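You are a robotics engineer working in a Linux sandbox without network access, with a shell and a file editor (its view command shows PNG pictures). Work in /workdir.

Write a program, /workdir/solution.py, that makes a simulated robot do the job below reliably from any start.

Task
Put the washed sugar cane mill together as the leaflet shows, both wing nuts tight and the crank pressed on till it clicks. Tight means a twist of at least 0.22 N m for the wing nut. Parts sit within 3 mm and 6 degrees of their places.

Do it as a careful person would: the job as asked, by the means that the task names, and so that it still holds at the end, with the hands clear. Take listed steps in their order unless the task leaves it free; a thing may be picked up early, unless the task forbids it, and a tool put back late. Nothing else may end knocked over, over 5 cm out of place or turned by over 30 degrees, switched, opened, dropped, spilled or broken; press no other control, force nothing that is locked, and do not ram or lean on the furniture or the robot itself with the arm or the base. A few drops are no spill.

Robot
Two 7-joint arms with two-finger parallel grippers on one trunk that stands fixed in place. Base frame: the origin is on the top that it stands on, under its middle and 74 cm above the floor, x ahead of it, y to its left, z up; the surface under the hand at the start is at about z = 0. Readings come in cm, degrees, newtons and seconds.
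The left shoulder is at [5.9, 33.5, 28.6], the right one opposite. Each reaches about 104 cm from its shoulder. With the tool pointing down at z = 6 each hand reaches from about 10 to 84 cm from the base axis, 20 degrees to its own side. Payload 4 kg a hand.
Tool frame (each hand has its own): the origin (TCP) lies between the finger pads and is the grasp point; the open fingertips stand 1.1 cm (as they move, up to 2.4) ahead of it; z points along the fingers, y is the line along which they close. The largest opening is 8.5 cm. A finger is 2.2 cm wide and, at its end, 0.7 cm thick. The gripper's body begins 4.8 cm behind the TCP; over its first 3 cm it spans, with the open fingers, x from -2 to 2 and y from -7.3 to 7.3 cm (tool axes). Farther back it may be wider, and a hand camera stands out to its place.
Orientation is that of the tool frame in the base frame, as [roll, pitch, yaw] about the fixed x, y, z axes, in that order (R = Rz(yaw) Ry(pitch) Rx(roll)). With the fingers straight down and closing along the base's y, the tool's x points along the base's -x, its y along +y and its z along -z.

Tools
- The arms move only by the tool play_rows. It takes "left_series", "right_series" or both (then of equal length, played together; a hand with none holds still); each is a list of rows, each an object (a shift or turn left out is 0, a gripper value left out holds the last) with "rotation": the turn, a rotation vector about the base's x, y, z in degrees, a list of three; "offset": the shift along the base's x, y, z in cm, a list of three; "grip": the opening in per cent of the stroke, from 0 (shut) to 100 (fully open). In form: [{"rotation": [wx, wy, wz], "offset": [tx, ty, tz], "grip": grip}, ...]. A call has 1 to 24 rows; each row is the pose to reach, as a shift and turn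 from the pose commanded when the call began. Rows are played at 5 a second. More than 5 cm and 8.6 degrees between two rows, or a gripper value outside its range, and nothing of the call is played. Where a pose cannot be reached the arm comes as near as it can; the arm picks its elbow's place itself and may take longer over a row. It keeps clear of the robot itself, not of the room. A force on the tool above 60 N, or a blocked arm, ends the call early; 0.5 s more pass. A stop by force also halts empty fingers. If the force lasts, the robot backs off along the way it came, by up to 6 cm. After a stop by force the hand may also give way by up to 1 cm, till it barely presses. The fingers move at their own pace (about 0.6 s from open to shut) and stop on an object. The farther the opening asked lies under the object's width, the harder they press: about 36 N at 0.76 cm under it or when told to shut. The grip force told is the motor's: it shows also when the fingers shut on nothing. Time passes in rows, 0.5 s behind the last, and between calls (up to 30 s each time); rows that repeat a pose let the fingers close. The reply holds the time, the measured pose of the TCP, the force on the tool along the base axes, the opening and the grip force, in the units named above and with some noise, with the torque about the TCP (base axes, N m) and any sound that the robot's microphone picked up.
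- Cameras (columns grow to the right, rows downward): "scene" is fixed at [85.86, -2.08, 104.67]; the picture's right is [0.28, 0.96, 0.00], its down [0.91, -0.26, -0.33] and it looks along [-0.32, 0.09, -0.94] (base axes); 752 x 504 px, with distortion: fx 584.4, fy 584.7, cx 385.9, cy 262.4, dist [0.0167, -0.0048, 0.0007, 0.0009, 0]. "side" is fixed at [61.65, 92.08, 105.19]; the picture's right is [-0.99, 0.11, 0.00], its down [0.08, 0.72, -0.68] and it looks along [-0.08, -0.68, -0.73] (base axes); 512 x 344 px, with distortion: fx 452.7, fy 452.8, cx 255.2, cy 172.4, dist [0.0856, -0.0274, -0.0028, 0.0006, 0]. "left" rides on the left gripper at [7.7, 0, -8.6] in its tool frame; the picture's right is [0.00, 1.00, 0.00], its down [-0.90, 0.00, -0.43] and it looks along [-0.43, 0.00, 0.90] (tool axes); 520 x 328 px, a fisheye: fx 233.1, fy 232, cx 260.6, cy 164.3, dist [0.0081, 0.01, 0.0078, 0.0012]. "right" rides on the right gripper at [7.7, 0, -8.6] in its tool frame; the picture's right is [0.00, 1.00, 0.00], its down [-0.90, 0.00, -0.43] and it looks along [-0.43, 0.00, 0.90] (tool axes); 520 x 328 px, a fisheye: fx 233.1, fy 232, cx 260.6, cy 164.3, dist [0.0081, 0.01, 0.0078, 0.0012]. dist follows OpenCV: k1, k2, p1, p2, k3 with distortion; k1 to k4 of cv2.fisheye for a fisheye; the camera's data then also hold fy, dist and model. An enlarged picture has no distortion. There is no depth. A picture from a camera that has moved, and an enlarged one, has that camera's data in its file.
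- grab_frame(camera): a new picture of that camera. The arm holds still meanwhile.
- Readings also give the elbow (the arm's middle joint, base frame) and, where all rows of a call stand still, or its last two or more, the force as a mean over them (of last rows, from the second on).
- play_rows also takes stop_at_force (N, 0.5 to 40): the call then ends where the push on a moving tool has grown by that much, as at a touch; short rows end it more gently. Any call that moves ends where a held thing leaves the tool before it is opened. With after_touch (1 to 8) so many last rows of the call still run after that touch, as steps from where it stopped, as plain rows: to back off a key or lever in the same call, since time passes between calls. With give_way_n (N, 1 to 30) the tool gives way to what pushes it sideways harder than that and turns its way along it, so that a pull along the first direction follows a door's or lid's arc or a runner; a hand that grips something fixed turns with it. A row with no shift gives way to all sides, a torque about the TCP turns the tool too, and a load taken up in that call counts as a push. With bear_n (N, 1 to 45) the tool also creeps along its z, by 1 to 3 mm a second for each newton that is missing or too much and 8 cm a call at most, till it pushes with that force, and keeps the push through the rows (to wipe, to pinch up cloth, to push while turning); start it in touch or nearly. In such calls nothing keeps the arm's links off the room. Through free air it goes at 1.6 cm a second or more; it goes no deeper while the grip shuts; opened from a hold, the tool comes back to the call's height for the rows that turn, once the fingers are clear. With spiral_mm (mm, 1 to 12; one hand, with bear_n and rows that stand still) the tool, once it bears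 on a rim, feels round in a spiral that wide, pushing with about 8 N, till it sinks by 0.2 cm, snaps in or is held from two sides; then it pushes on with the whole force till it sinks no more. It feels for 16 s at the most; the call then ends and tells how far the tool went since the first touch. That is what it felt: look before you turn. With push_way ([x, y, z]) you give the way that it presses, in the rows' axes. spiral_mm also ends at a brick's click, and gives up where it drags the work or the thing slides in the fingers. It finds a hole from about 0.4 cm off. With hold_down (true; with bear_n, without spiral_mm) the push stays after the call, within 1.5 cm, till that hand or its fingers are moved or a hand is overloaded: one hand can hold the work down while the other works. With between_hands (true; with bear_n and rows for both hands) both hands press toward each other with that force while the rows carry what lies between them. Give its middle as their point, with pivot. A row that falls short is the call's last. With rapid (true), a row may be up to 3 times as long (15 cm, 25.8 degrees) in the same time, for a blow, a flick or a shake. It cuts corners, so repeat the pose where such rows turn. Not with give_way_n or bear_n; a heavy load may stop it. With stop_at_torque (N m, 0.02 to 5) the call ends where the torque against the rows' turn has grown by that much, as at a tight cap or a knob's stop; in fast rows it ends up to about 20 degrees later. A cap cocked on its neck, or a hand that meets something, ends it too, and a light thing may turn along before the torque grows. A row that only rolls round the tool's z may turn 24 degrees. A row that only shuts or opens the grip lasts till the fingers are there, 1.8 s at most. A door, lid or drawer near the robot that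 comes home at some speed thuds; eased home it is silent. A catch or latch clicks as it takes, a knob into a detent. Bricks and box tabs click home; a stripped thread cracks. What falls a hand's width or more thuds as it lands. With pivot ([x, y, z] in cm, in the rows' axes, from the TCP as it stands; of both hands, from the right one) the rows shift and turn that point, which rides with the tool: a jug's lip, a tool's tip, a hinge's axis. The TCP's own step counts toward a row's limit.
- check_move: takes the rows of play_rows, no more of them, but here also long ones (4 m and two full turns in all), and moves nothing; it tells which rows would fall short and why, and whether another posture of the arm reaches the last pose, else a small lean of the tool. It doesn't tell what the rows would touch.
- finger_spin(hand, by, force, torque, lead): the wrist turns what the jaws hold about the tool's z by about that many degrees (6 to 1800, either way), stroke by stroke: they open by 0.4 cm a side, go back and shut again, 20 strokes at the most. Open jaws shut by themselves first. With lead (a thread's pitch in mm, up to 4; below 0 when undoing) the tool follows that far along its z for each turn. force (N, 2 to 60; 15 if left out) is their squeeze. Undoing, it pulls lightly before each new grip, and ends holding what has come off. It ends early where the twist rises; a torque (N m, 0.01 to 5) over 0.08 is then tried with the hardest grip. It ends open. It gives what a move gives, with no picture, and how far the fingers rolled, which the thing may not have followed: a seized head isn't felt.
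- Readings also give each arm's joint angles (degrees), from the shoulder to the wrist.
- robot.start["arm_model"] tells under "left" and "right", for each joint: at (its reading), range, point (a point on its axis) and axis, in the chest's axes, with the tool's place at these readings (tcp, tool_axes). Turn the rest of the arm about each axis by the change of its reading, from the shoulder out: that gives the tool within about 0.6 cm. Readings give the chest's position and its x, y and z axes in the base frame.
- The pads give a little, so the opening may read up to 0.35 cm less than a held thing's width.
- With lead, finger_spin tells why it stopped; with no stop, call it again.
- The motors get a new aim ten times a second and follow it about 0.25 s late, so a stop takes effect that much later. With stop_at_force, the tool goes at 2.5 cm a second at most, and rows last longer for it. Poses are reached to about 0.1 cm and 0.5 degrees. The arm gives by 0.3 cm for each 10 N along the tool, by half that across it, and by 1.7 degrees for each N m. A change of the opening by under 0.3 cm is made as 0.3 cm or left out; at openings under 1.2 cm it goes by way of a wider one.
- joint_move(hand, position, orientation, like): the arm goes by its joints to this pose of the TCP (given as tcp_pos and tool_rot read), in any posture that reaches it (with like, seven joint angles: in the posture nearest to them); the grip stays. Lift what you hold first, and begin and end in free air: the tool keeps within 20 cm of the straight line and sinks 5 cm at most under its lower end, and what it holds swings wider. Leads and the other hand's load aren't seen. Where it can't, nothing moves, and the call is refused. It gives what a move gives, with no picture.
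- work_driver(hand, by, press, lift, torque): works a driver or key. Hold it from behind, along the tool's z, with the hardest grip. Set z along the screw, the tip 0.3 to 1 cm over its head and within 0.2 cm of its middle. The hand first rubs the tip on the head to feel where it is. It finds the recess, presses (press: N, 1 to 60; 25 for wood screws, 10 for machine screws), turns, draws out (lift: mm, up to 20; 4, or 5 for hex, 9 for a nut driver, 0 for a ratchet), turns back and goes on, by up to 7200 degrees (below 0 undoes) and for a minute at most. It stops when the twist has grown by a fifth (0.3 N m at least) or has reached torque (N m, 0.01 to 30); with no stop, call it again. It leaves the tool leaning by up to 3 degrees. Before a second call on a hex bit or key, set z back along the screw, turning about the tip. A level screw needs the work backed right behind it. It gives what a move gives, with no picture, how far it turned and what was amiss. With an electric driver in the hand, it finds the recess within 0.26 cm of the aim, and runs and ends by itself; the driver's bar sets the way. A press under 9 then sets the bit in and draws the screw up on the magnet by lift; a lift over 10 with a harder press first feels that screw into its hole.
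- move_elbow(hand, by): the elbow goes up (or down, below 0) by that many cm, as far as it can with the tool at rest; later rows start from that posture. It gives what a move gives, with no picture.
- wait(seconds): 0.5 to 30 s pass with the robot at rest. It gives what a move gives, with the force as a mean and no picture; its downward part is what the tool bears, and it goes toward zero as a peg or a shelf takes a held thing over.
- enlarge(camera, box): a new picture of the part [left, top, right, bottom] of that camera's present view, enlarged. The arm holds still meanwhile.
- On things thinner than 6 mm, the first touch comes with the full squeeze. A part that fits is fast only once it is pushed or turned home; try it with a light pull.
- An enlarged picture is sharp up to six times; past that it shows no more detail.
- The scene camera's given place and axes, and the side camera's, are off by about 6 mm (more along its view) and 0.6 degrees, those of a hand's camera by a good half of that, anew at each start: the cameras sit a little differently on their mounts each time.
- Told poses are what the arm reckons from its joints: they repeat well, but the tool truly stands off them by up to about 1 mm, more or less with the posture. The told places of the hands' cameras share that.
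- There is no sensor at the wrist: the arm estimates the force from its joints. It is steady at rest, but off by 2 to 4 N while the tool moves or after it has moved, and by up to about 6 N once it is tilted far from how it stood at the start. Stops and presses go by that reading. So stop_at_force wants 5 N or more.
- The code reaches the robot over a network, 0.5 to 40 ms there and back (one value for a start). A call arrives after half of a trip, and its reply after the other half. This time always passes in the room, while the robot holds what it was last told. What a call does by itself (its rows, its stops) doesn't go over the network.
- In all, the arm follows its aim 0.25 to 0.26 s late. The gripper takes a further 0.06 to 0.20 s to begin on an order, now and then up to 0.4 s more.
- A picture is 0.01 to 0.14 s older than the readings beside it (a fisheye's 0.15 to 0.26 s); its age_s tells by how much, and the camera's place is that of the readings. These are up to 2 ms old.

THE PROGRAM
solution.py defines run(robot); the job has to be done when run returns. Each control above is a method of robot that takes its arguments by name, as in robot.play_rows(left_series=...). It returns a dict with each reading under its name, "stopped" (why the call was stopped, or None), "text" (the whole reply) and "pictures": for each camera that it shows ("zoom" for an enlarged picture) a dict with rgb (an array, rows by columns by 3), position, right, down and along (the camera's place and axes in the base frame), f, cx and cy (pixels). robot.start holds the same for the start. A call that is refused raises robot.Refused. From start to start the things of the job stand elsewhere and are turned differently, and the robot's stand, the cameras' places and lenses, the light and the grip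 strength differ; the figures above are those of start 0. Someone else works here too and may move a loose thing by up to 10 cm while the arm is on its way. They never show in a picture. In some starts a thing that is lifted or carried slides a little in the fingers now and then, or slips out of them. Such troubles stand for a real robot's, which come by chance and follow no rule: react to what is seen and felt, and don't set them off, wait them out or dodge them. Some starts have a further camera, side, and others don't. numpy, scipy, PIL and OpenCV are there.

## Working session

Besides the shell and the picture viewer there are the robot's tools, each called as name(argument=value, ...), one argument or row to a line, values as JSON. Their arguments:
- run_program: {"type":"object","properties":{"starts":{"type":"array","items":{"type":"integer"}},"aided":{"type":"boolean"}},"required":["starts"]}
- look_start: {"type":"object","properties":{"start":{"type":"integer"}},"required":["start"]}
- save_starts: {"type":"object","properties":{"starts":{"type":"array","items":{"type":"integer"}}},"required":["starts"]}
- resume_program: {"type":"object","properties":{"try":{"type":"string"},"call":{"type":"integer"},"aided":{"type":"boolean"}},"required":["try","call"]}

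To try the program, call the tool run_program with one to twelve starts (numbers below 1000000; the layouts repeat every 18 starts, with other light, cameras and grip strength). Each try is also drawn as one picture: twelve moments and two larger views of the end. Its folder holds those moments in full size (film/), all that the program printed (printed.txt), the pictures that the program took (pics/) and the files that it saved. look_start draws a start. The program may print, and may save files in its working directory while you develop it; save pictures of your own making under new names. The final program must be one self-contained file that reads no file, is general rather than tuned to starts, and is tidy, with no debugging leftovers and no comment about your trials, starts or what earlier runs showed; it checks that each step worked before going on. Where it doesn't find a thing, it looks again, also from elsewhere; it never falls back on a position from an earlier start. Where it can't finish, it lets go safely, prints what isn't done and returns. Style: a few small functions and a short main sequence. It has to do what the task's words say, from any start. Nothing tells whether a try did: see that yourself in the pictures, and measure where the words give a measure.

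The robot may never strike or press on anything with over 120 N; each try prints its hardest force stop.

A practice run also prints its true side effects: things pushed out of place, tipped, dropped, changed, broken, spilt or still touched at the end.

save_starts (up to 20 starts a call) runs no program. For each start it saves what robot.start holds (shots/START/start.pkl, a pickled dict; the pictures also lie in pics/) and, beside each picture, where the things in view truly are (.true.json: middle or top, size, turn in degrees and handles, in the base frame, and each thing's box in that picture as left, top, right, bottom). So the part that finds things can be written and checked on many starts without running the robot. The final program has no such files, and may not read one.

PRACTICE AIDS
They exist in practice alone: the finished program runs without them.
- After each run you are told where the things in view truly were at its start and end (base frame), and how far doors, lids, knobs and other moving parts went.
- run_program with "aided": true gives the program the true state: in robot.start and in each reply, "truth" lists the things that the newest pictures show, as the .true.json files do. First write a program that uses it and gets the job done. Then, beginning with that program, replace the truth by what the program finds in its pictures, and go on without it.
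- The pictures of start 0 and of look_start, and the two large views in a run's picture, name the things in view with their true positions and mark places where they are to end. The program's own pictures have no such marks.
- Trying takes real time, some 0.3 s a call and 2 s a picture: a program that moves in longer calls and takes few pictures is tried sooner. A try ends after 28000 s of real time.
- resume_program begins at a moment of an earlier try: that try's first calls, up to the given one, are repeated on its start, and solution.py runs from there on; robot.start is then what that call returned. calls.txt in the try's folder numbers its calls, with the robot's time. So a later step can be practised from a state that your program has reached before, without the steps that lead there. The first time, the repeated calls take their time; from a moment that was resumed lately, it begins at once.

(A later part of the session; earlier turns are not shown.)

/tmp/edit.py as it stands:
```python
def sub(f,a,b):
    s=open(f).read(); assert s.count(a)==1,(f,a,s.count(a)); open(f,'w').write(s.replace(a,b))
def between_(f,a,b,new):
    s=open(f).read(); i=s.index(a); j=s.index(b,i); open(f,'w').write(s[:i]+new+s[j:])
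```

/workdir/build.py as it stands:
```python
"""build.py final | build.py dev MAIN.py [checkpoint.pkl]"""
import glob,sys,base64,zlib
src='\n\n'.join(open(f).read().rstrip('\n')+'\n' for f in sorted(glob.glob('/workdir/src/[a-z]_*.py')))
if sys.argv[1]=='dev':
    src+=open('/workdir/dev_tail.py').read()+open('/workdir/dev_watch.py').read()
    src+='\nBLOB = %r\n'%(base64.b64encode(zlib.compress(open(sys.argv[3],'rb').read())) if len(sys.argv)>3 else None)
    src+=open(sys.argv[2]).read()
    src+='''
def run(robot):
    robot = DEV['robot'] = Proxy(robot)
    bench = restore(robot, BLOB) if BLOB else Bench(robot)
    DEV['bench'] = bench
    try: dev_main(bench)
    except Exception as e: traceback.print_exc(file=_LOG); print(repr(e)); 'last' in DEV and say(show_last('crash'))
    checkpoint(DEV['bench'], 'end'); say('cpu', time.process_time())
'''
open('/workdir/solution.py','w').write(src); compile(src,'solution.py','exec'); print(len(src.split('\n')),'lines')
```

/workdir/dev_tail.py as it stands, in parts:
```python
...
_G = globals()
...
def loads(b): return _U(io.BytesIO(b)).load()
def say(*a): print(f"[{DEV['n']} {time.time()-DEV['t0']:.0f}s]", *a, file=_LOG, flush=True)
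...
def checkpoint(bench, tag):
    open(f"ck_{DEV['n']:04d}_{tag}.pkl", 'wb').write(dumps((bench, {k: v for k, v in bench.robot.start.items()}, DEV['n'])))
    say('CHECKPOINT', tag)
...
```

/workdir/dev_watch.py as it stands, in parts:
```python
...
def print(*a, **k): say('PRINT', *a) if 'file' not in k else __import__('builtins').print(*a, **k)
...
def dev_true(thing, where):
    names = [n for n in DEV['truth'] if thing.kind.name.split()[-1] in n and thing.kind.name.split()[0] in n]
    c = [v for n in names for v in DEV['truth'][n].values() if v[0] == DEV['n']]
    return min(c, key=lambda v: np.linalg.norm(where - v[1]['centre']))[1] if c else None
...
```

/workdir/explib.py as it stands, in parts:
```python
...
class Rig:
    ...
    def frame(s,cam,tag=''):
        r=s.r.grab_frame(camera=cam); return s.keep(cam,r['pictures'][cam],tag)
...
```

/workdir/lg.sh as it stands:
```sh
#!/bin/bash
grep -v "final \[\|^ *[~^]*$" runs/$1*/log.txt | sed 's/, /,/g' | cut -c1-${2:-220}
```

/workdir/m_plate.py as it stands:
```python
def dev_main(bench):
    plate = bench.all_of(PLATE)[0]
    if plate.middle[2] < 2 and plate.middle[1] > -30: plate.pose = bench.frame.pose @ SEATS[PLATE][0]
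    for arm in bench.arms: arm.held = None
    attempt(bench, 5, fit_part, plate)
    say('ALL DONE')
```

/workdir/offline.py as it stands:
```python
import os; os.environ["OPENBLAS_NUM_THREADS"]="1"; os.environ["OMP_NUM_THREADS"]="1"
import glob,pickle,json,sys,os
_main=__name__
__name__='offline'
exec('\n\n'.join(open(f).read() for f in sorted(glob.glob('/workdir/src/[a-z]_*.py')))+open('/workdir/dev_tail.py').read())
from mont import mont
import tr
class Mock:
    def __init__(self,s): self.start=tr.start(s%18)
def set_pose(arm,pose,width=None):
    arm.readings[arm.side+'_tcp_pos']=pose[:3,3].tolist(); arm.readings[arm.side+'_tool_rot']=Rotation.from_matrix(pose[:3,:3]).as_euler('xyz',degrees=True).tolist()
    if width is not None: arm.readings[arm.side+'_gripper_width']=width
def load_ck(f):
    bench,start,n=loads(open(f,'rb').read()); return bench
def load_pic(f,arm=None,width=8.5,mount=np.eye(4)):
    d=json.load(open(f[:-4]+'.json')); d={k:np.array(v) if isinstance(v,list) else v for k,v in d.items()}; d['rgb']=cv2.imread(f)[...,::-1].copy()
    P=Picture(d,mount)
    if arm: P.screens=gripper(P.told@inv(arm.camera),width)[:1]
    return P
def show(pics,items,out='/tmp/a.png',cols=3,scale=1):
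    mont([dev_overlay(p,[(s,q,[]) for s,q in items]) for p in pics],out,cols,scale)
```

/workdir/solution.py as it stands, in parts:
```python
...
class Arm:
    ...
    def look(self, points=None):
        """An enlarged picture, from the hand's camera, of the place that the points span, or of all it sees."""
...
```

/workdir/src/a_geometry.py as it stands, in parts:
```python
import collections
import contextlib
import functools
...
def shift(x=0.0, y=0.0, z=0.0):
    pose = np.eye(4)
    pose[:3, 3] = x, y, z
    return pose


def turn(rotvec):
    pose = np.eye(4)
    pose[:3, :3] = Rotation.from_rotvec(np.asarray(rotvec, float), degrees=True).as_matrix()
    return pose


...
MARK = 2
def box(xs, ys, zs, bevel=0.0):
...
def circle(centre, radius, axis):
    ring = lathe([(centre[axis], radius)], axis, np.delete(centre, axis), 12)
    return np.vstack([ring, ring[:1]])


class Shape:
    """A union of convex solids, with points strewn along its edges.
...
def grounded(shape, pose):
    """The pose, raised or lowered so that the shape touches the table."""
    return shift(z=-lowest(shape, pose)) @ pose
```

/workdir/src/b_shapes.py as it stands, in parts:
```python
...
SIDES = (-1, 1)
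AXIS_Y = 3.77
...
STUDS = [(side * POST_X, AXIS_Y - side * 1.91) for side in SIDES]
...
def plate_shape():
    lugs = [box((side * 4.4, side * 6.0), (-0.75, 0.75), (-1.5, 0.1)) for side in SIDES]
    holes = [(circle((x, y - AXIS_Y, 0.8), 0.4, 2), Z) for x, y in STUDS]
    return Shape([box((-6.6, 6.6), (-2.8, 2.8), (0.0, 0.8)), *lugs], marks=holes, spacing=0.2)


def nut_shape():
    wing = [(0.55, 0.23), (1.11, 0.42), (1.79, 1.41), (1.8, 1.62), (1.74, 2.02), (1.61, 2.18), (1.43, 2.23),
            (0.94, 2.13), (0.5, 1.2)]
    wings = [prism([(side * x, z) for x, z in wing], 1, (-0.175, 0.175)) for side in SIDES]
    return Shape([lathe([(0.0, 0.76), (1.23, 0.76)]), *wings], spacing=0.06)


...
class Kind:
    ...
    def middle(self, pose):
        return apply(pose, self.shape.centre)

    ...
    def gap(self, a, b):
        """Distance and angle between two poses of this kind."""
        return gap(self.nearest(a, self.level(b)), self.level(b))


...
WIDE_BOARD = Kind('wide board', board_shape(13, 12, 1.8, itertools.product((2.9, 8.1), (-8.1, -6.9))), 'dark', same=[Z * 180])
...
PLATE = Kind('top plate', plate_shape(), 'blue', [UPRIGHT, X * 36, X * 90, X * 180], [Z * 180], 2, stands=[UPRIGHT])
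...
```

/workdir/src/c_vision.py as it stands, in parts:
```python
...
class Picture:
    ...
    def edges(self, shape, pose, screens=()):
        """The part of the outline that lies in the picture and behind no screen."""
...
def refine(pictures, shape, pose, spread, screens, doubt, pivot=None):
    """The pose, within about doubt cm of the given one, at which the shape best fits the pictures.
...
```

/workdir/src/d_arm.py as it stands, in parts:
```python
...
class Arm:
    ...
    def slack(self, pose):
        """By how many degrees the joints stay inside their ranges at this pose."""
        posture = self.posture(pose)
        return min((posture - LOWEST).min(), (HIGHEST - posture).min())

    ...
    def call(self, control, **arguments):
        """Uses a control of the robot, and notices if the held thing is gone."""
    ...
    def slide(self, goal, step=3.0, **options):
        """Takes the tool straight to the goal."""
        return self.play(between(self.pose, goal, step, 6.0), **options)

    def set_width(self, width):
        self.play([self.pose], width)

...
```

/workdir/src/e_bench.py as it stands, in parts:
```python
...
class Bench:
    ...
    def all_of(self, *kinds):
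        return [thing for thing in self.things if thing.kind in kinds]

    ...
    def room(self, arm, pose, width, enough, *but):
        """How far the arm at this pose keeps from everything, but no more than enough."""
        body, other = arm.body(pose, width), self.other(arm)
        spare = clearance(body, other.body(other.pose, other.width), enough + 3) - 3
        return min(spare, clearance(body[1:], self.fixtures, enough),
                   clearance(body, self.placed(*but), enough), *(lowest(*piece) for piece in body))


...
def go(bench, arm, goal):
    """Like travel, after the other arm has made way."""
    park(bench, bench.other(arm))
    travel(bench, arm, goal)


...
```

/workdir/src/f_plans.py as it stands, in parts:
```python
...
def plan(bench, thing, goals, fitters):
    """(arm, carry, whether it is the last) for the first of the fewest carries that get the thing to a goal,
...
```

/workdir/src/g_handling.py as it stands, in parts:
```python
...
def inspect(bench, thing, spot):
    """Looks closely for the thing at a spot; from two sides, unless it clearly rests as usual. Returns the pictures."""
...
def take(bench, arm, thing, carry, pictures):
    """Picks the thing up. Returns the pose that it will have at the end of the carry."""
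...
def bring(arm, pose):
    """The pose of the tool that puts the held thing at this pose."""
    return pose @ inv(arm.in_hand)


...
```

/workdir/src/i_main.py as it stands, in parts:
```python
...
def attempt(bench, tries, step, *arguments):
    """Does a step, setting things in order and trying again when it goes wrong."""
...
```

resume_program(
  try="042_start75",
  call=298,
  aided=true,
)

```text
start 75: the program ran to its end; ended at 443 s after 5 calls; force stops 0; side effects: none; picture: runs/044_start75/film.png
truly, at the start (base frame, cm): blue mill frame middle [46.4, -4.6, 7.6], turned 164.0 degrees; juice pan middle [78.6, -33.8, 1.6], turned -177.0 degrees; sieve plate middle [67.8, -12.4, 2.9], turned 135.0 degrees; grooved lower roller middle [23.2, 15.4, 2.8], turned -124.0 degrees; fluted drive roller middle [18.2, 9.6, 2.8], turned -122.0 degrees; brass bearing block middle [71.7, -17.7, 2.4], turned 87.0 degrees; brass bearing block middle [64.4, -14.1, 2.4], turned 83.0 degrees; blue top plate middle [54.7, -26.0, 1.6], turned -148.0 degrees; wing nut middle [23.4, 27.1, 1.6], turned -125.0 degrees; wing nut middle [23.3, 32.2, 1.9], turned 149.0 degrees; mill crank middle [31.9, 23.7, 2.1], turned -121.0 degrees; cane mill leaflet middle [29.9, -30.0, 13.3], turned 131.0 degrees; long dark parts board middle [24.2, 18.9, 0.8], turned 149.0 degrees
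truly, at the end (base frame, cm): blue mill frame middle [46.4, -4.6, 7.6], turned 164.0 degrees; juice pan middle [46.5, -4.3, 2.5], turned 165.0 degrees; sieve plate middle [47.4, -0.9, 3.9], turned 164.0 degrees; grooved lower roller middle [45.4, -8.2, 6.4], turned -106.0 degrees; fluted drive roller middle [44.1, -7.9, 10.6], turned -106.0 degrees; brass bearing block middle [50.4, -9.6, 8.5], turned 164.0 degrees; blue top plate middle [45.3, -8.3, 12.6], turned 164.0 degrees; wing nut middle [23.2, 26.9, 1.5], turned -125.0 degrees; wing nut middle [23.3, 32.2, 1.9], turned 149.0 degrees; mill crank middle [31.9, 23.7, 2.1], turned -121.0 degrees; cane mill leaflet middle [29.9, -30.0, 13.3], turned 131.0 degrees; wide dark parts board middle [66.4, -21.6, 0.9], turned 135.0 degrees; long dark parts board middle [24.2, 18.9, 0.8], turned 149.0 degrees
```

```bash
cd /workdir; ./lg.sh 044_start75 170 | grep -v "genexpr\|see_frame\|sightings" | head -30; python3 build.py dev m_plate.py runs/042_start75/ck_0364_end.pkl
```

```text
[283 11s]    seen_in ['top plate'] moved [-0.04,-0.04,-0.07,-0.1,0.4,-0.0] share 0.88 fig 1 err [0.04,0.04,0.01] yaw 164.2/164.0 tilt 0.3/0 (call 283)
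[283 11s] PRINT on mill top plate True True err [0.08,0.08,0.08] yaw 164.3/164.0 tilt 0.0/0 (call 283)
[283 11s] CHECKPOINT plate
[283 11s] ALL DONE
[283 11s] CHECKPOINT end
[283 11s] cpu 1.138713527
2073 lines
```

resume_program(
  try="042_start75",
  call=364,
  aided=true,
)

```text
start 75: the program ran to its end; ended at 834 s after 142 calls; force stops 1, the hardest at 60 N; side effects: none; picture: runs/045_start75/film.png
truly, at the start (base frame, cm): blue mill frame middle [46.4, -4.6, 7.6], turned 164.0 degrees; juice pan middle [78.6, -33.8, 1.6], turned -177.0 degrees; sieve plate middle [67.8, -12.4, 2.9], turned 135.0 degrees; grooved lower roller middle [23.2, 15.4, 2.8], turned -124.0 degrees; fluted drive roller middle [18.2, 9.6, 2.8], turned -122.0 degrees; brass bearing block middle [71.7, -17.7, 2.4], turned 87.0 degrees; brass bearing block middle [64.4, -14.1, 2.4], turned 83.0 degrees; blue top plate middle [54.7, -26.0, 1.6], turned -148.0 degrees; wing nut middle [23.4, 27.1, 1.6], turned -125.0 degrees; wing nut middle [23.3, 32.2, 1.9], turned 149.0 degrees; mill crank middle [31.9, 23.7, 2.1], turned -121.0 degrees; cane mill leaflet middle [29.9, -30.0, 13.3], turned 131.0 degrees; long dark parts board middle [24.2, 18.9, 0.8], turned 149.0 degrees
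truly, at the end (base frame, cm): blue mill frame middle [46.4, -4.6, 7.6], turned 164.0 degrees; juice pan middle [46.5, -4.3, 2.5], turned 165.0 degrees; sieve plate middle [47.4, -0.9, 3.9], turned 164.0 degrees; grooved lower roller middle [45.4, -8.2, 6.4], turned -106.0 degrees; fluted drive roller middle [44.1, -7.8, 10.6], turned -106.0 degrees; brass bearing block middle [50.4, -9.6, 8.5], turned 164.0 degrees; blue top plate middle [45.3, -8.2, 12.6], turned 164.0 degrees; wing nut middle [23.2, 26.9, 1.5], turned -125.0 degrees; wing nut middle [23.3, 32.2, 1.9], turned 149.0 degrees; mill crank middle [31.9, 23.7, 2.1], turned -121.0 degrees; cane mill leaflet middle [29.9, -30.0, 13.3], turned 131.0 degrees; wide dark parts board middle [66.4, -21.6, 0.9], turned 135.0 degrees; long dark parts board middle [24.2, 18.9, 0.8], turned 149.0 degrees
```

```bash
cd /workdir; ./lg.sh 045_start75 170 | grep -v "genexpr\|see_frame" | head -40
```

```text
[369 50s] sightings top plate [] 
[374 52s] sightings top plate [] 
[385 59s] sightings top plate [(2.13,0.85),(1.62,0.59),(1.45,0.5),(1.39,0.43),(1.34,0.47),(0.82,0.2)] err [-2.3,-4.72,-11.23] yaw -16.5/164.0 tilt 36.0/0 (call 385)
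[390 62s] sightings top plate [] 
[397 67s] sightings top plate [] 
[404 70s] sightings top plate [] 
[413 193s]     move_elbow left hand out of reach,approached as far as the arm can: row 1
[416 195s] sightings top plate [] 
[421 202s] ELBOW left 16.2 park [61.0,2.0,91.0,-0.0,87.0,1.0] [-5.0,45.0,67.0]
[422 202s]     move_elbow left hand out of reach,approached as far as the arm can: row 1
[427 205s] sightings top plate [] 
[435 261s] sightings top plate [] 
[439 263s]     move_elbow left hand out of reach,approached as far as the arm can: row 1
[443 266s] sightings top plate [] 
[446 267s]     move_elbow left hand out of reach,approached as far as the arm can: row 1
[449 268s] sightings top plate [] 
[451 269s]     move_elbow left hand out of reach,approached as far as the arm can: row 1
[457 272s] sightings top plate [] 
[462 275s] sightings top plate [] 
[467 278s] sightings top plate [(0.92,0.25),(0.88,0.27),(0.85,0.28),(0.67,0.21),(0.39,0.15),(0.38,0.17)] err [7.26,-8.06,-9.81] yaw 74.1/164.0 tilt 89.8/0 (call 467)
[474 282s] sightings top plate [] 
[481 285s] sightings top plate [] 
[486 287s] sightings top plate [] 
[491 290s] sightings top plate [] 
[496 292s] sightings top plate [] 
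[501 295s] sightings top plate [] 
[501 295s] PRINT fit_part: the top plate is not to be seen
[506 298s]    seen_in ['top plate'] moved [-0.02,0.08,-0.06,0.8,-0.1,-0.0] share 0.9 fig 1 err [0.09,0.05,0.01] yaw 164.2/164.0 tilt 0.9/0 (call 506)
[506 298s] PRINT on mill top plate True True err [0.1,-0.03,0.07] yaw 164.3/164.0 tilt 0.0/0 (call 506)
[506 298s] CHECKPOINT plate
[506 298s] ALL DONE
[506 298s] CHECKPOINT end
[506 298s] cpu 150.986058347
```

```bash
cd /workdir; cat > m_plate.py <<'E'
def dev_main(bench):
    plate = bench.all_of(PLATE)[0]; rng = np.random.default_rng(SEED)
    spots = table_spots
    _G['table_spots'] = lambda b, step, *a, **k: [] if step == 26 else spots(b, step, *a, **k)
    attempt(bench, 5, fit_part, plate)
    for mode in MODES:
        seat, plate.seat = plate.seat, None
        arm, carry, _ = plan(bench, plate, [bench.frame.pose @ seat], [bench.right])
        take(bench, arm, plate, carry, [])
        for _ in range(300):
            if mode == 'mill': pose = bench.frame.pose @ shift(*rng.normal(0, 0.7, 2), 5.5) @ seat @ turn(rng.normal(0, 1, 3) * [12, 3, 5])
            else: pose = shift(*bench.all_of(WIDE_BOARD)[0].middle[:2] + rng.normal(0, 4, 2), rng.uniform(7, 12)) @ turn(Z * rng.uniform(0, 360)) @ turn(X * mode)
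            tool = bring(arm, pose)
            if arm.slack(tool) > 5 and bench.room(arm, tool, 7, 2) > 0.8: break
        else: say('PRINT no pose'); continue
        go(bench, arm, tool); plate.pose = pose; arm.held = None; arm.set_width(7.5); arm.call('wait', seconds=1.5)
        plate.pose = grounded(plate.shape, pose)
        arm.slide(arm.pose @ shift(z=-6)); bench.robot.grab_frame(camera=arm.side); t = dev_true(plate, plate.middle)
        say('PRINT DROP', mode, t and (t['centre'], t['tilt'])); checkpoint(bench, 'dropped')
        attempt(bench, 5, fit_part, plate)
    say('ALL DONE')
SEED, MODES = 1, ['mill', 'mill', 85, 'mill', 100, 'mill', 60]
E
python3 build.py dev m_plate.py runs/040_start75/ck_0278_roller.pkl
```

```text
2089 lines
```

resume_program(
  try="040_start75",
  call=278,
  aided=true,
)

```text
start 75: the program ran to its end; ended at 1205 s after 564 calls; force stops 0; side effects: mill top is still touched; picture: runs/046_start75/film.png
truly, at the start (base frame, cm): blue mill frame middle [46.4, -4.6, 7.6], turned 164.0 degrees; juice pan middle [78.6, -33.8, 1.6], turned -177.0 degrees; sieve plate middle [67.8, -12.4, 2.9], turned 135.0 degrees; grooved lower roller middle [23.2, 15.4, 2.8], turned -124.0 degrees; fluted drive roller middle [18.2, 9.6, 2.8], turned -122.0 degrees; brass bearing block middle [71.7, -17.7, 2.4], turned 87.0 degrees; brass bearing block middle [64.4, -14.1, 2.4], turned 83.0 degrees; blue top plate middle [54.7, -26.0, 1.6], turned -148.0 degrees; wing nut middle [23.4, 27.1, 1.6], turned -125.0 degrees; wing nut middle [23.3, 32.2, 1.9], turned 149.0 degrees; mill crank middle [31.9, 23.7, 2.1], turned -121.0 degrees; cane mill leaflet middle [29.9, -30.0, 13.3], turned 131.0 degrees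; long dark parts board middle [24.2, 18.9, 0.8], turned 149.0 degrees
truly, at the end (base frame, cm): blue mill frame middle [46.4, -4.6, 7.6], turned 164.0 degrees; juice pan middle [46.5, -4.3, 2.5], turned 165.0 degrees; sieve plate middle [47.4, -0.9, 3.9], turned 164.0 degrees; grooved lower roller middle [45.4, -8.2, 6.4], turned -106.0 degrees; fluted drive roller middle [44.1, -7.9, 10.6], turned -106.0 degrees; brass bearing block middle [50.4, -9.6, 8.5], turned 164.0 degrees; blue top plate middle [45.4, -8.3, 17.8], turned 164.0 degrees; wing nut middle [23.2, 26.9, 1.5], turned -125.0 degrees; wing nut middle [23.3, 32.2, 1.9], turned 149.0 degrees; mill crank middle [31.9, 23.7, 2.1], turned -121.0 degrees; cane mill leaflet middle [29.9, -30.0, 13.3], turned 131.0 degrees; wide dark parts board middle [66.5, -21.4, 0.9], turned 135.0 degrees; long dark parts board middle [24.2, 18.9, 0.8], turned 149.0 degrees
```

```bash
cd /workdir; ./lg.sh 046_start75 150 | grep "PRINT\|plan\|shut\|Error\|let go" | head -70
```

```text
[285 6s] plan top plate right grip 0 final True pick [7.0,42.0,102.0,4.0,32.0,-29.0] put [32.0,31.0,97.0,-0.0,53.0,48.0] [45.38,-8.22,13.03]
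[293 11s]    shut to 5.6 [-0.9,-0.7,1.6]
[306 21s] let go at [0.04,3.77,13.05,-0.1,0.1,179.6] z 13.07 force [-0.3,-0.9,-0.3]
[310 24s] plan top plate right grip 0 final True pick [32.0,31.0,97.0,0.0,52.0,48.0] put [32.0,31.0,97.0,0.0,52.0,48.0] [45.37,-8.23,13.02]
[318 28s]    shut to 5.6 [-2.0,-2.1,1.3]
[327 34s] PRINT DROP mill ([45.0,-8.6,14.1],13)
[332 36s] PRINT NOT SITTING top plate
[337 41s] PRINT on mill top plate True False err [0.05,0.04,0.01] yaw 169.7/170.0 tilt 12.5/13 (call 337)
[337 41s] plan top plate right grip 0 final True pick [24.0,26.0,104.0,16.0,45.0,24.0] put [32.0,31.0,97.0,0.0,52.0,48.0] [45.37,-8.23,13.02]
[345 47s]    shut to 5.6 [0.3,-2.9,1.3]
[353 55s] let go at [-21.41,45.78,1.5,-0.1,0.1,166.2] z 1.51 force [-0.1,-0.9,0.3]
[360 58s] plan top plate right grip 1 final True pick [-24.0,48.0,89.0,0.0,43.0,6.0] put [32.0,31.0,97.0,0.0,52.0,48.0] [45.37,-8.23,13.02]
[368 63s]    shut to 5.6 [-0.1,-2.1,2.0]
[381 73s] let go at [-0.0,3.73,12.91,0.0,0.1,0.3] z 12.94 force [-0.3,-2.4,-2.3]
[385 76s] plan top plate right grip 0 final True pick [32.0,31.0,97.0,0.0,53.0,48.0] put [32.0,31.0,97.0,0.0,53.0,48.0] [45.4,-8.23,13.02]
[393 80s]    shut to 5.6 [-0.7,-1.2,1.9]
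[404 88s] PRINT DROP mill ([45.3,-7.5,14.6],27)
[410 91s] PRINT NOT SITTING top plate
[415 96s] PRINT on mill top plate True False err [0.03,0.04,0.02] yaw 161.7/-18.0 tilt 26.5/27 (call 415)
[415 96s] plan top plate right grip 0 final True pick [38.0,49.0,64.0,-7.0,93.0,56.0] put [32.0,31.0,97.0,0.0,53.0,48.0] [45.4,-8.23,13.02]
[424 102s]    shut to 5.6 [-0.5,-1.4,0.2]
[427 105s] PRINT fit_part: the top plate has left the fingers
[432 108s] PRINT NOT SITTING top plate
[437 113s] PRINT on mill top plate True False err [0.02,0.02,0.0] yaw 161.7/-18.0 tilt 26.6/27 (call 437)
[437 114s] plan top plate right grip 0 final True pick [38.0,49.0,64.0,-7.0,93.0,56.0] put [32.0,31.0,97.0,0.0,53.0,48.0] [45.4,-8.23,13.02]
[445 119s]    shut to 5.6 [-1.9,-2.1,1.9]
[453 125s] let go at [-21.3,45.81,1.46,0.0,0.3,165.7] z 1.48 force [-1.7,-1.5,-3.0]
[460 129s] plan top plate right grip 0 final True pick [-24.0,48.0,89.0,-0.0,43.0,7.0] put [32.0,31.0,97.0,0.0,53.0,48.0] [45.4,-8.23,13.02]
[468 133s]    shut to 5.6 [-1.1,-1.1,4.6]
[481 144s] let go at [0.05,3.76,12.9,0.2,-0.0,179.8] z 12.93 force [-1.2,-2.1,-1.8]
[485 147s] plan top plate right grip 0 final True pick [32.0,31.0,97.0,0.0,53.0,48.0] put [32.0,31.0,97.0,0.0,53.0,48.0] [45.39,-8.24,13.02]
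[493 150s]    shut to 5.6 [-1.4,-2.9,1.7]
[507 161s] PRINT DROP 85 ([66.9,-15.1,2.7],172)
[522 170s] plan top plate right grip 0 final True pick [16.0,58.0,62.0,0.0,58.0,33.0] put [32.0,31.0,97.0,0.0,53.0,48.0] [45.39,-8.24,13.02]
[533 176s]    shut to 5.6 [-1.5,-1.7,2.0]
[547 198s] PRINT fit_part: the top plate does not go in
[553 203s] let go at [-22.61,4.32,1.48,5.9,5.8,179.4] z 1.49 force [-1.5,-3.2,-2.0]
[565 214s] plan top plate right grip 0 final True pick [15.0,55.0,71.0,5.0,47.0,28.0] put [32.0,31.0,97.0,0.0,52.0,48.0] [45.37,-8.25,13.01]
[573 219s]    shut to 5.6 [-1.9,-3.9,2.2]
[587 243s] PRINT fit_part: the top plate does not go in
[593 249s] let go at [-22.66,4.45,1.61,5.7,10.9,178.5] z 1.61 force [-1.3,-0.7,-0.6]
[605 260s] plan top plate right grip 0 final True pick [15.0,55.0,71.0,5.0,47.0,28.0] put [32.0,31.0,97.0,0.0,52.0,48.0] [45.4,-8.25,13.01]
[613 266s]    shut to 5.6 [-2.3,-2.8,2.6]
[627 291s] PRINT fit_part: the top plate does not go in
[633 296s] let go at [-22.54,4.42,1.6,6.0,10.2,178.8] z 1.61 force [-1.1,-1.2,-3.4]
[645 307s] plan top plate right grip 1 final True pick [15.0,55.0,72.0,4.0,47.0,29.0] put [32.0,31.0,97.0,0.0,53.0,48.0] [45.41,-8.23,13.02]
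[653 313s]    shut to 5.6 [-1.7,-1.5,0.6]
[667 336s] PRINT fit_part: the top plate does not go in
[673 340s] let go at [-22.55,4.44,1.62,-6.9,3.8,-0.9] z 1.63 force [-1.5,-0.5,-1.8]
[685 353s] plan top plate right grip 10 final True pick [30.0,65.0,49.0,-19.0,83.0,-36.0] put [-10.0,56.0,78.0,72.0,87.0,-134.0] [68.0,-10.0,22.0]
[694 360s]    shut to 1.6 [-1.7,0.5,1.9]
[706 372s]    shut to 5.65 [-2.2,5.3,-0.7]
[708 373s] PRINT handed over at [68.0,-10.0,22.0] 5.65 [-2.0,1.8,-4.6]
[717 381s] let go at [5.27,-18.92,1.45,-0.6,-0.1,165.5] z 1.47 force [-2.6,0.9,-2.8]
[724 385s] plan top plate left grip 1 final True pick [-24.0,40.0,107.0,-0.0,32.0,6.0] put [-46.0,43.0,73.0,0.0,64.0,-31.0] [45.39,-8.23,13.02]
[732 389s]    shut to 5.6 [-3.4,0.5,0.8]
[744 398s] let go at [0.01,3.86,12.99,0.0,0.1,-0.0] z 13.03 force [-3.2,0.0,0.3]
[748 401s] plan top plate right grip 0 final True pick [32.0,31.0,97.0,0.0,53.0,48.0] put [32.0,31.0,97.0,0.0,53.0,48.0] [45.38,-8.22,13.04]
[758 407s]    shut to 5.6 [-2.2,-0.7,1.6]
[771 416s] PRINT DROP mill ([44.7,-8.7,14.5],27)
[777 419s] PRINT NOT SITTING top plate
[782 424s] PRINT on mill top plate True False err [0.06,0.04,0.0] yaw 161.5/162.0 tilt 26.6/27 (call 782)
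[782 425s] plan top plate right grip 0 final True pick [23.0,18.0,124.0,42.0,20.0,1.0] put [32.0,31.0,97.0,0.0,53.0,48.0] [45.38,-8.22,13.04]
[791 430s]    shut to 5.6 [-2.1,-2.2,1.1]
[799 437s] let go at [-21.35,45.86,1.45,0.2,0.0,165.8] z 1.48 force [-1.1,-2.0,-1.3]
[806 440s] plan top plate right grip 0 final True pick [-24.0,48.0,89.0,-0.0,43.0,6.0] put [32.0,31.0,97.0,0.0,53.0,48.0] [45.38,-8.22,13.04]
[814 444s]    shut to 5.6 [-1.7,-1.6,1.6]
[827 454s] let go at [-0.03,3.78,12.93,-0.4,0.1,180.0] z 12.96 force [-2.4,-1.0,-3.0]
[831 456s] plan top plate right grip 1 final True pick [32.0,31.0,97.0,0.0,53.0,48.0] put [32.0,31.0,97.0,0.0,53.0,48.0] [45.38,-8.23,13.02]
[839 460s]    shut to 5.6 [-1.8,-1.2,1.6]
```

```bash
cd /workdir; ./lg.sh 046_start75 260 | awk -F'[][ ]' '$2>=507 && $2<=686' | grep "sightings" | sed 's/\(\(([0-9.,]*),\)\{5\}\)[^]]*\]/\1/' | head -12; ls runs/046_start75/ | grep "d05[12]"; python3 - <<'E'
import cv2,glob,numpy as np
fs=sorted(glob.glob('/workdir/runs/046_start75/d0522*inspect.jpg'))+sorted(glob.glob('/workdir/runs/046_start75/d0685*inspect.jpg'))
im=[cv2.imread(f) for f in fs]; print([i.shape for i in im]); cv2.imwrite('/tmp/a.png',np.vstack([cv2.resize(i,(1040,int(i.shape[0]*1040/i.shape[1]))) for i in im]))
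E
```

```text
[512 164s] sightings top plate [] 
[517 167s] sightings top plate [(2.59,0.65),(2.58,0.65),(2.43,0.61),(2.42,0.6),(2.26,0.53), err [0.15,-0.02,-0.77] yaw -13.3/-16.0 tilt 1.7/168 (call 504)
[522 170s] sightings top plate [(2.69,0.71),(2.67,0.71),(2.61,0.68),(2.12,0.51),(2.11,0.47), err [0.2,0.04,-0.87] yaw -16.3/-16.0 tilt 1.2/172 (call 522)
[560 207s] sightings top plate [(2.29,0.54),(2.28,0.54),(2.04,0.47),(1.66,0.26),(1.34,0.26), err [0.15,0.0,-0.82] yaw -15.4/-17.0 tilt 2.1/172 (call 560)
[565 214s] sightings top plate [(2.74,0.83),(2.73,0.83),(2.73,0.83),(2.73,0.83),(2.73,0.83),(2.73,0.83),(2.73,0.83),(2.73,0.83),(2.73,0.83),(2.72,0.83),(2.66,0.86),(2.66,0.86),(2.65,0.86),(2.65,0.86),(2.65,0.86),(2.28,0.56),(2.21,0.47),(2.21,0.46),(1.61,0.28),
[600 253s] sightings top plate [(2.48,0.62),(2.3,0.54),(2.05,0.48),(1.67,0.26),(1.37,0.27), err [0.0,0.06,-0.88] yaw -17.4/-17.0 tilt 2.8/172 (call 572)
[605 260s] sightings top plate [(2.68,0.79),(2.68,0.79),(2.68,0.79),(2.68,0.79),(2.66,0.79),(2.66,0.79),(2.66,0.79),(2.65,0.78),(2.65,0.78),(2.65,0.78),(2.6,0.82),(2.6,0.82),(2.59,0.81),(2.59,0.81),(2.59,0.81),(2.28,0.53),(2.26,0.51),(2.17,0.5),(1.59,0.28),(1.
[640 300s] sightings top plate [(2.32,0.54),(2.3,0.54),(2.21,0.48),(2.05,0.45),(1.68,0.26), err [0.04,-0.01,-0.83] yaw -15.6/-17.0 tilt 2.7/172 (call 612)
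[645 307s] sightings top plate [(2.74,0.83),(2.74,0.82),(2.74,0.82),(2.74,0.82),(2.74,0.82),(2.74,0.82),(2.74,0.82),(2.74,0.82),(2.74,0.82),(2.73,0.82),(2.71,0.87),(2.71,0.87),(2.71,0.87),(2.71,0.87),(2.7,0.87),(2.38,0.59),(2.13,0.46),(2.13,0.46),(2.13,0.46),(
[680 344s] sightings top plate [(2.26,0.52),(2.12,0.46),(2.1,0.49),(1.64,0.26),(1.43,0.26), err [-0.01,0.02,-0.83] yaw -16.6/-17.0 tilt 2.3/173 (call 655)
[685 352s] sightings top plate [(2.88,0.85),(2.73,0.82),(2.73,0.82),(2.72,0.81),(2.72,0.81),(2.72,0.81),(2.72,0.81),(2.72,0.81),(2.72,0.81),(2.72,0.81),(2.72,0.81),(2.67,0.86),(2.67,0.86),(2.67,0.86),(2.67,0.87),(2.67,0.86),(2.16,0.45),(2.16,0.45),(1.62,0.28),
d0522_061_inspect.jpg
[(520, 520, 3), (520, 1040, 3)]
```

View /tmp/a.png

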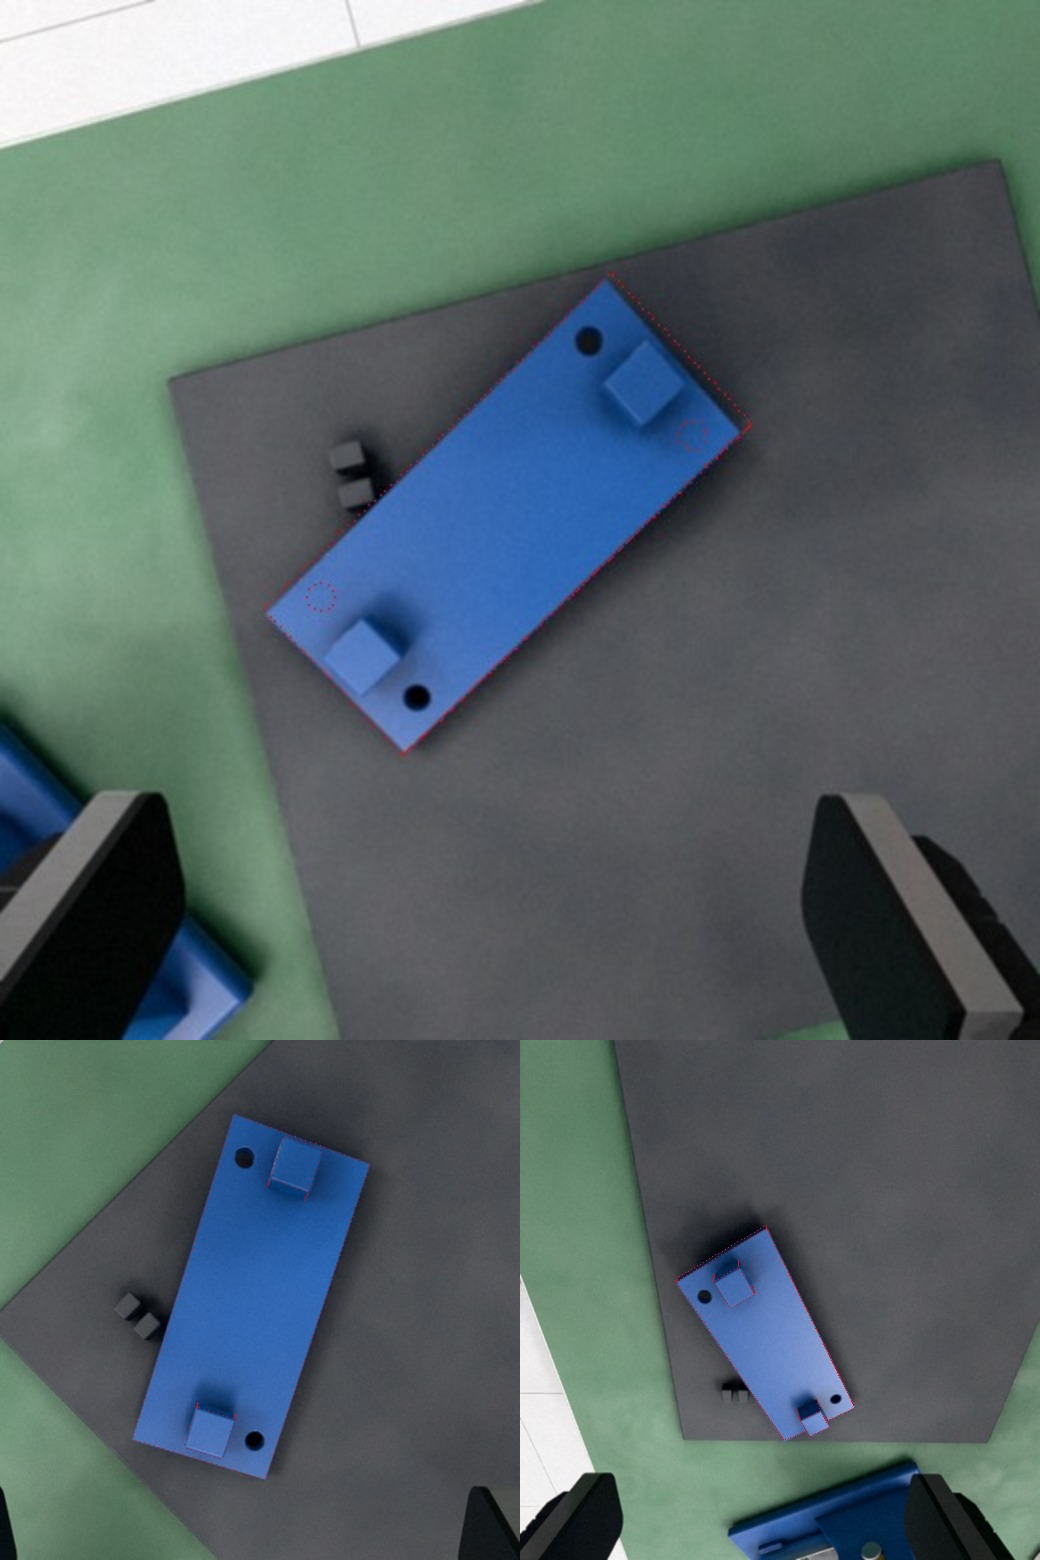

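```bash
cd /workdir; python3 - <<'E'
exec(open('/tmp/edit.py').read())
f='src/b_shapes.py'
between_(f,"def plate_shape():","def nut_shape():",'''def plate_shape():
    """The holes tell which face is up, so they count more."""
    lugs = [box((side * 4.4, side * 6.0), (-0.75, 0.75), (-1.5, 0.1)) for side in SIDES]
    holes = [(circle((x, y - AXIS_Y, 0.4 + 0.4 * side), 0.4, 2), side * Z) for x, y in STUDS for side in SIDES]
    shape = Shape([box((-6.6, 6.6), (-2.8, 2.8), (0.0, 0.8)), *lugs], marks=holes, spacing=0.2)
    shape.edges[shape.edges[:, 12] == MARK, -1] *= 3
    return shape


''')
E
cat > /tmp/t.py <<'E'
exec(open('/workdir/offline.py').read())
import random
fs=[f for r in ('040','043','046') for f in sorted(glob.glob(f'/workdir/runs/{r}_start*/f[0-9]*.pkl'))]
new=PLATE.shape.edges.copy(); old=new.copy(); old[old[:,12]==MARK,-1]/=3
for f in fs:
    pics,shape,pose,spread,screens,doubt,pivot,r=loads(open(f,'rb').read())
    if shape is not PLATE.shape: continue
    tag=glob.glob(f[:-8]+'d*_'+f[-7:-4]+'_*')[0].split('_')[-1][:-4]
    if tag not in('seen','in','grasp'): continue
    out=[]
    for e in (old,new):
        shape.edges=e; p,s=refine(pics,shape,pose,spread,screens,doubt,pivot); out.append((p,s))
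    print(f[14:],tag,round(out[0][1],2),round(out[1][1],2),np.round(gap(out[0][0],out[1][0]),2))
E
python3 /tmp/t.py | awk '{print $2,$3,$4,$5,$6}' | paste - - - 
```

```text
grasp 0.92 0.89 [0. 0.05]	in 0.68 0.71 [0.05 0.89]	grasp 0.74 0.7 [0. 0.63]
in 0.68 0.67 [0.03 0.33]	grasp 0.73 0.7 [0.01 1.22]	in 0.66 0.65 [0.04 0.76]
grasp 0.7 0.62 [0. 0.24]	in 0.68 0.67 [0.03 0.48]	grasp 0.72 0.65 [0. 0.02]
in 0.66 0.67 [0.06 1.32]	grasp 0.75 0.7 [0. 0.53]	grasp 0.94 0.94 [0. 0.18]
in 0.87 0.85 [0. 0.02]	grasp 0.87 0.86 [0. 0.02]	in 0.91 0.91 [0. 0.06]
grasp 0.88 0.88 [0. 0.06]	in 0.68 0.68 [0. 0.04]	grasp 0.92 0.91 [0. 0.07]
in 0.82 0.8 [0.01 0.06]	grasp 0.85 0.83 [0. 0.06]	in 0.77 0.75 [0. 0.05]
grasp 0.92 0.88 [0. 0.06]	in 0.7 0.64 [0.71 3.21]	in 0.9 0.89 [0. 0.03]
grasp 0.92 0.88 [0. 0.06]	in 0.67 0.64 [0. 0.17]	grasp 0.82 0.82 [0. 0.04]
in 0.77 0.78 [0. 0.12]	grasp 0.91 0.91 [0. 0.06]	grasp 0.93 0.88 [0. 0.04]
in 0.67 0.65 [0. 0.07]	grasp 0.83 0.81 [0.01 0.24]	in 0.46 0.44 [0.04 0.68]
grasp 0.86 0.84 [0. 0.05]	in 0.19 0.23 [0.77 0.33]	grasp 0.89 0.86 [0. 0.07]
grasp 0.92 0.88 [0. 0.03]	in 0.61 0.59 [0. 0.16]	grasp 0.83 0.83 [0. 0.08]
grasp 0.76 0.63 [0. 0.]	grasp 0.81 0.67 [0. 0.]	grasp 0.8 0.66 [0. 0.]
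grasp 0.79 0.66 [0. 0.]	grasp 0.9 0.9 [0. 0.]	grasp 0.91 0.9 [0. 0.05]
in 0.8 0.79 [0. 0.]	grasp 0.83 0.84 [0.01 0.15]	in 0.65 0.62 [0.19 0.22]
grasp 0.91 0.89 [0. 0.1]	grasp 0.93 0.88 [0. 0.01]	in 0.66 0.63 [0. 0.1]
grasp 0.84 0.83 [0. 0.03]		
```

```bash
cd /workdir; python3 - <<'E'
exec(open('/tmp/edit.py').read())
sub('src/a_geometry.py',"import collections\n",'''"""Puts the sugar cane mill together in the leaflet's order.

Each thing is known by its shape, which is fitted to the edges in the cameras' pictures. A part is
taken with a grip that suits its seat, by way of the table or the other hand if need be, lined up by
sight, eased in by touch and checked. A step that goes wrong is begun again from a new look.
"""
import collections
''')
E
python3 build.py final; awk 'length>120' solution.py | wc -l; awk '{print length}' solution.py | sort -n | tail -3; python3 -m pyflakes solution.py 2>&1 | head
```

```text
1877 lines
32
128
131
133
python3.13: No module named pyflakes
```

run_program(
  starts=[120,121,122],
)

```text
start 120: the program ran to its end; ended at 1153 s after 737 calls; force stops 0; side effects: none; picture: runs/047_start120/film.png
truly, at the start (base frame, cm): blue mill frame middle [49.6, -1.3, 7.6], turned 153.0 degrees; juice pan middle [80.3, -29.3, 1.7], turned -129.0 degrees; sieve plate middle [66.5, -11.7, 2.9], turned 139.0 degrees; grooved lower roller middle [22.6, 16.3, 2.8], turned -136.0 degrees; fluted drive roller middle [16.3, 12.0, 2.8], turned -135.0 degrees; brass bearing block middle [73.4, -16.6, 2.4], turned 47.0 degrees; brass bearing block middle [59.2, -14.7, 2.4], turned 139.0 degrees; blue top plate middle [59.7, -29.9, 1.6], turned 176.0 degrees; wing nut middle [28.7, 28.3, 1.6], turned 76.0 degrees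; wing nut middle [23.7, 32.2, 1.6], turned -52.0 degrees; mill crank middle [33.1, 22.2, 2.1], turned -135.0 degrees; long dark parts board middle [24.4, 19.5, 0.8], turned 135.0 degrees
truly, at the end (base frame, cm): blue mill frame middle [49.6, -1.3, 7.6], turned 154.0 degrees; juice pan middle [49.7, -1.1, 2.5], turned 153.0 degrees; sieve plate middle [51.3, 2.1, 3.9], turned 153.0 degrees; grooved lower roller middle [48.0, -4.7, 6.4], turned 62.0 degrees; fluted drive roller middle [46.8, -4.0, 10.6], turned 64.0 degrees; brass bearing block middle [52.6, -6.9, 8.5], turned 154.0 degrees; brass bearing block middle [43.2, -2.3, 8.5], turned 154.0 degrees; blue top plate middle [48.0, -4.7, 12.6], turned 153.0 degrees; wing nut middle [44.1, -0.6, 14.9], turned -69.0 degrees; wing nut middle [51.7, -8.7, 14.9], turned -81.0 degrees; mill crank middle [37.6, 1.0, 6.8], turned 63.0 degrees
fit_part: no hand has a grip for the lower roller
The mill is put together: both wing nuts are tight and the crank has clicked on.

start 121: the program ran to its end; ended at 3863 s after 2009 calls; force stops 0; side effects: none; picture: runs/047_start121/film.png
truly, at the start (base frame, cm): blue mill frame middle [46.5, -3.4, 7.6], turned 110.0 degrees; juice pan middle [79.0, -22.4, 1.9], turned -22.0 degrees; sieve plate middle [66.6, -11.4, 2.9], turned 136.0 degrees; grooved lower roller middle [26.0, 17.1, 2.8], turned -144.0 degrees; fluted drive roller middle [19.2, 13.7, 2.8], turned -143.0 degrees; brass bearing block middle [69.2, -17.8, 2.4], turned 162.0 degrees; brass bearing block middle [63.0, -15.4, 2.4], turned 42.0 degrees; blue top plate middle [54.3, -23.4, 1.6], turned 72.0 degrees; wing nut middle [23.9, 27.4, 1.6], turned -138.0 degrees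; wing nut middle [21.3, 36.2, 0.8], turned 116.0 degrees; mill crank middle [37.2, 21.5, 2.1], turned -143.0 degrees; cane mill leaflet middle [23.4, -24.4, 13.3], turned 138.0 degrees; long dark parts board middle [28.2, 20.0, 0.8], turned 127.0 degrees; wide dark parts board middle [65.4, -20.6, 0.9], turned 136.0 degrees
truly, at the end (base frame, cm): blue mill frame middle [46.5, -3.4, 7.6], turned 110.0 degrees; juice pan middle [46.7, -3.2, 2.5], turned 110.0 degrees; sieve plate middle [50.0, -2.1, 3.9], turned -70.0 degrees; grooved lower roller middle [43.0, -4.7, 6.4], turned -160.0 degrees; fluted drive roller middle [42.5, -3.4, 10.6], turned 18.0 degrees; brass bearing block middle [44.7, -9.5, 8.5], turned 110.0 degrees; brass bearing block middle [41.2, 0.2, 8.5], turned 110.0 degrees; blue top plate middle [42.9, -4.5, 12.6], turned 110.0 degrees; wing nut middle [46.2, -4.8, 3.1], turned -70.0 degrees; wing nut middle [21.3, 36.2, 0.8], turned 116.0 degrees; mill crank middle [37.1, 21.5, 2.1], turned -143.0 degrees
fit_part: the sieve has left the fingers
fit_part: the wing nut is not to be seen
fit_part: the wing nut is not to be seen
fit_part: the wing nut is not to be seen
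fit_part: the wing nut is not to be seen
fit_part: the wing nut is not to be seen
fit_part: the wing nut is not to be seen
fit_part: the wing nut is not to be seen
fit_part: the left arm was stopped on its way
fit_part: the left arm was stopped on its way
fit_part: the wing nut is not to be seen
Stopped, as fit_part has failed 10 times. Not done: fit_part (wing nut), tighten (wing nut), fit_part (wing nut), tighten (wing nut), fit_part (crank)

start 122: the program crashed; ended at 53 s after 41 calls; force stops 0; side effects: none; picture: runs/047_start122/film.png
truly, at the start (base frame, cm): blue mill frame middle [45.5, 0.8, 7.6], turned 112.0 degrees; juice pan middle [41.6, -40.6, 1.8], turned -47.0 degrees; sieve plate middle [53.5, -22.0, 2.9], turned 86.0 degrees; grooved lower roller middle [45.2, 29.9, 2.8], turned -180.0 degrees; fluted drive roller middle [37.6, 30.9, 2.8], turned -179.0 degrees; brass bearing block middle [55.3, -34.0, 2.4], turned -171.0 degrees; brass bearing block middle [50.9, -17.1, 2.4], turned -155.0 degrees; blue top plate middle [35.0, -25.8, 1.6], turned -4.0 degrees; wing nut middle [52.2, 38.8, 1.9], turned 93.0 degrees; wing nut middle [53.8, 43.5, 0.8], turned 27.0 degrees; mill crank middle [56.9, 27.4, 2.1], turned -177.0 degrees; long dark parts board middle [48.6, 31.1, 0.8], turned 93.0 degrees; wide dark parts board middle [45.6, -27.0, 0.9], turned 86.0 degrees; cane mill leaflet middle [16.5, 5.6, 13.3], turned 88.0 degrees
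truly, at the end (base frame, cm): blue mill frame middle [45.5, 0.8, 7.6], turned 112.0 degrees; juice pan middle [41.6, -40.6, 1.8], turned -47.0 degrees; sieve plate middle [53.5, -22.0, 2.9], turned 86.0 degrees; grooved lower roller middle [45.2, 29.9, 2.8], turned -180.0 degrees; fluted drive roller middle [37.6, 30.9, 2.8], turned -179.0 degrees; brass bearing block middle [55.3, -34.0, 2.4], turned -171.0 degrees; brass bearing block middle [50.9, -17.1, 2.4], turned -155.0 degrees; blue top plate middle [35.0, -25.8, 1.6], turned -4.0 degrees; wing nut middle [52.2, 38.8, 1.9], turned 93.0 degrees; wing nut middle [53.8, 43.5, 0.8], turned 27.0 degrees; mill crank middle [56.9, 27.4, 2.1], turned -177.0 degrees; cane mill leaflet middle [16.5, 5.6, 13.3], turned 88.0 degrees; long dark parts board middle [48.6, 31.1, 0.8], turned 93.0 degrees; wide dark parts board middle [45.6, -27.0, 0.9], turned 86.0 degrees
Traceback (most recent call last):
  File "solution.py", line 1866, in run
    for doubtful in attempt(bench, 3, survey):
                    ~~~~~~~^^^^^^^^^^^^^^^^^^
  File "solution.py", line 1843, in attempt
    return step(bench, *arguments)
  File "solution.py", line 1164, in survey
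    calibrate(bench, arm)
    ~~~~~~~~~^^^^^^^^^^^^
  File "solution.py", line 1119, in calibrate
    go(bench, arm, next(viewpoints(bench, arm, frame.middle, 27, leans, roll)))
                   ~~~~^^^^^^^^^^^^^^^^^^^^^^^^^^^^^^^^^^^^^^^^^^^^^^^^^^^^^^^
StopIteration
```

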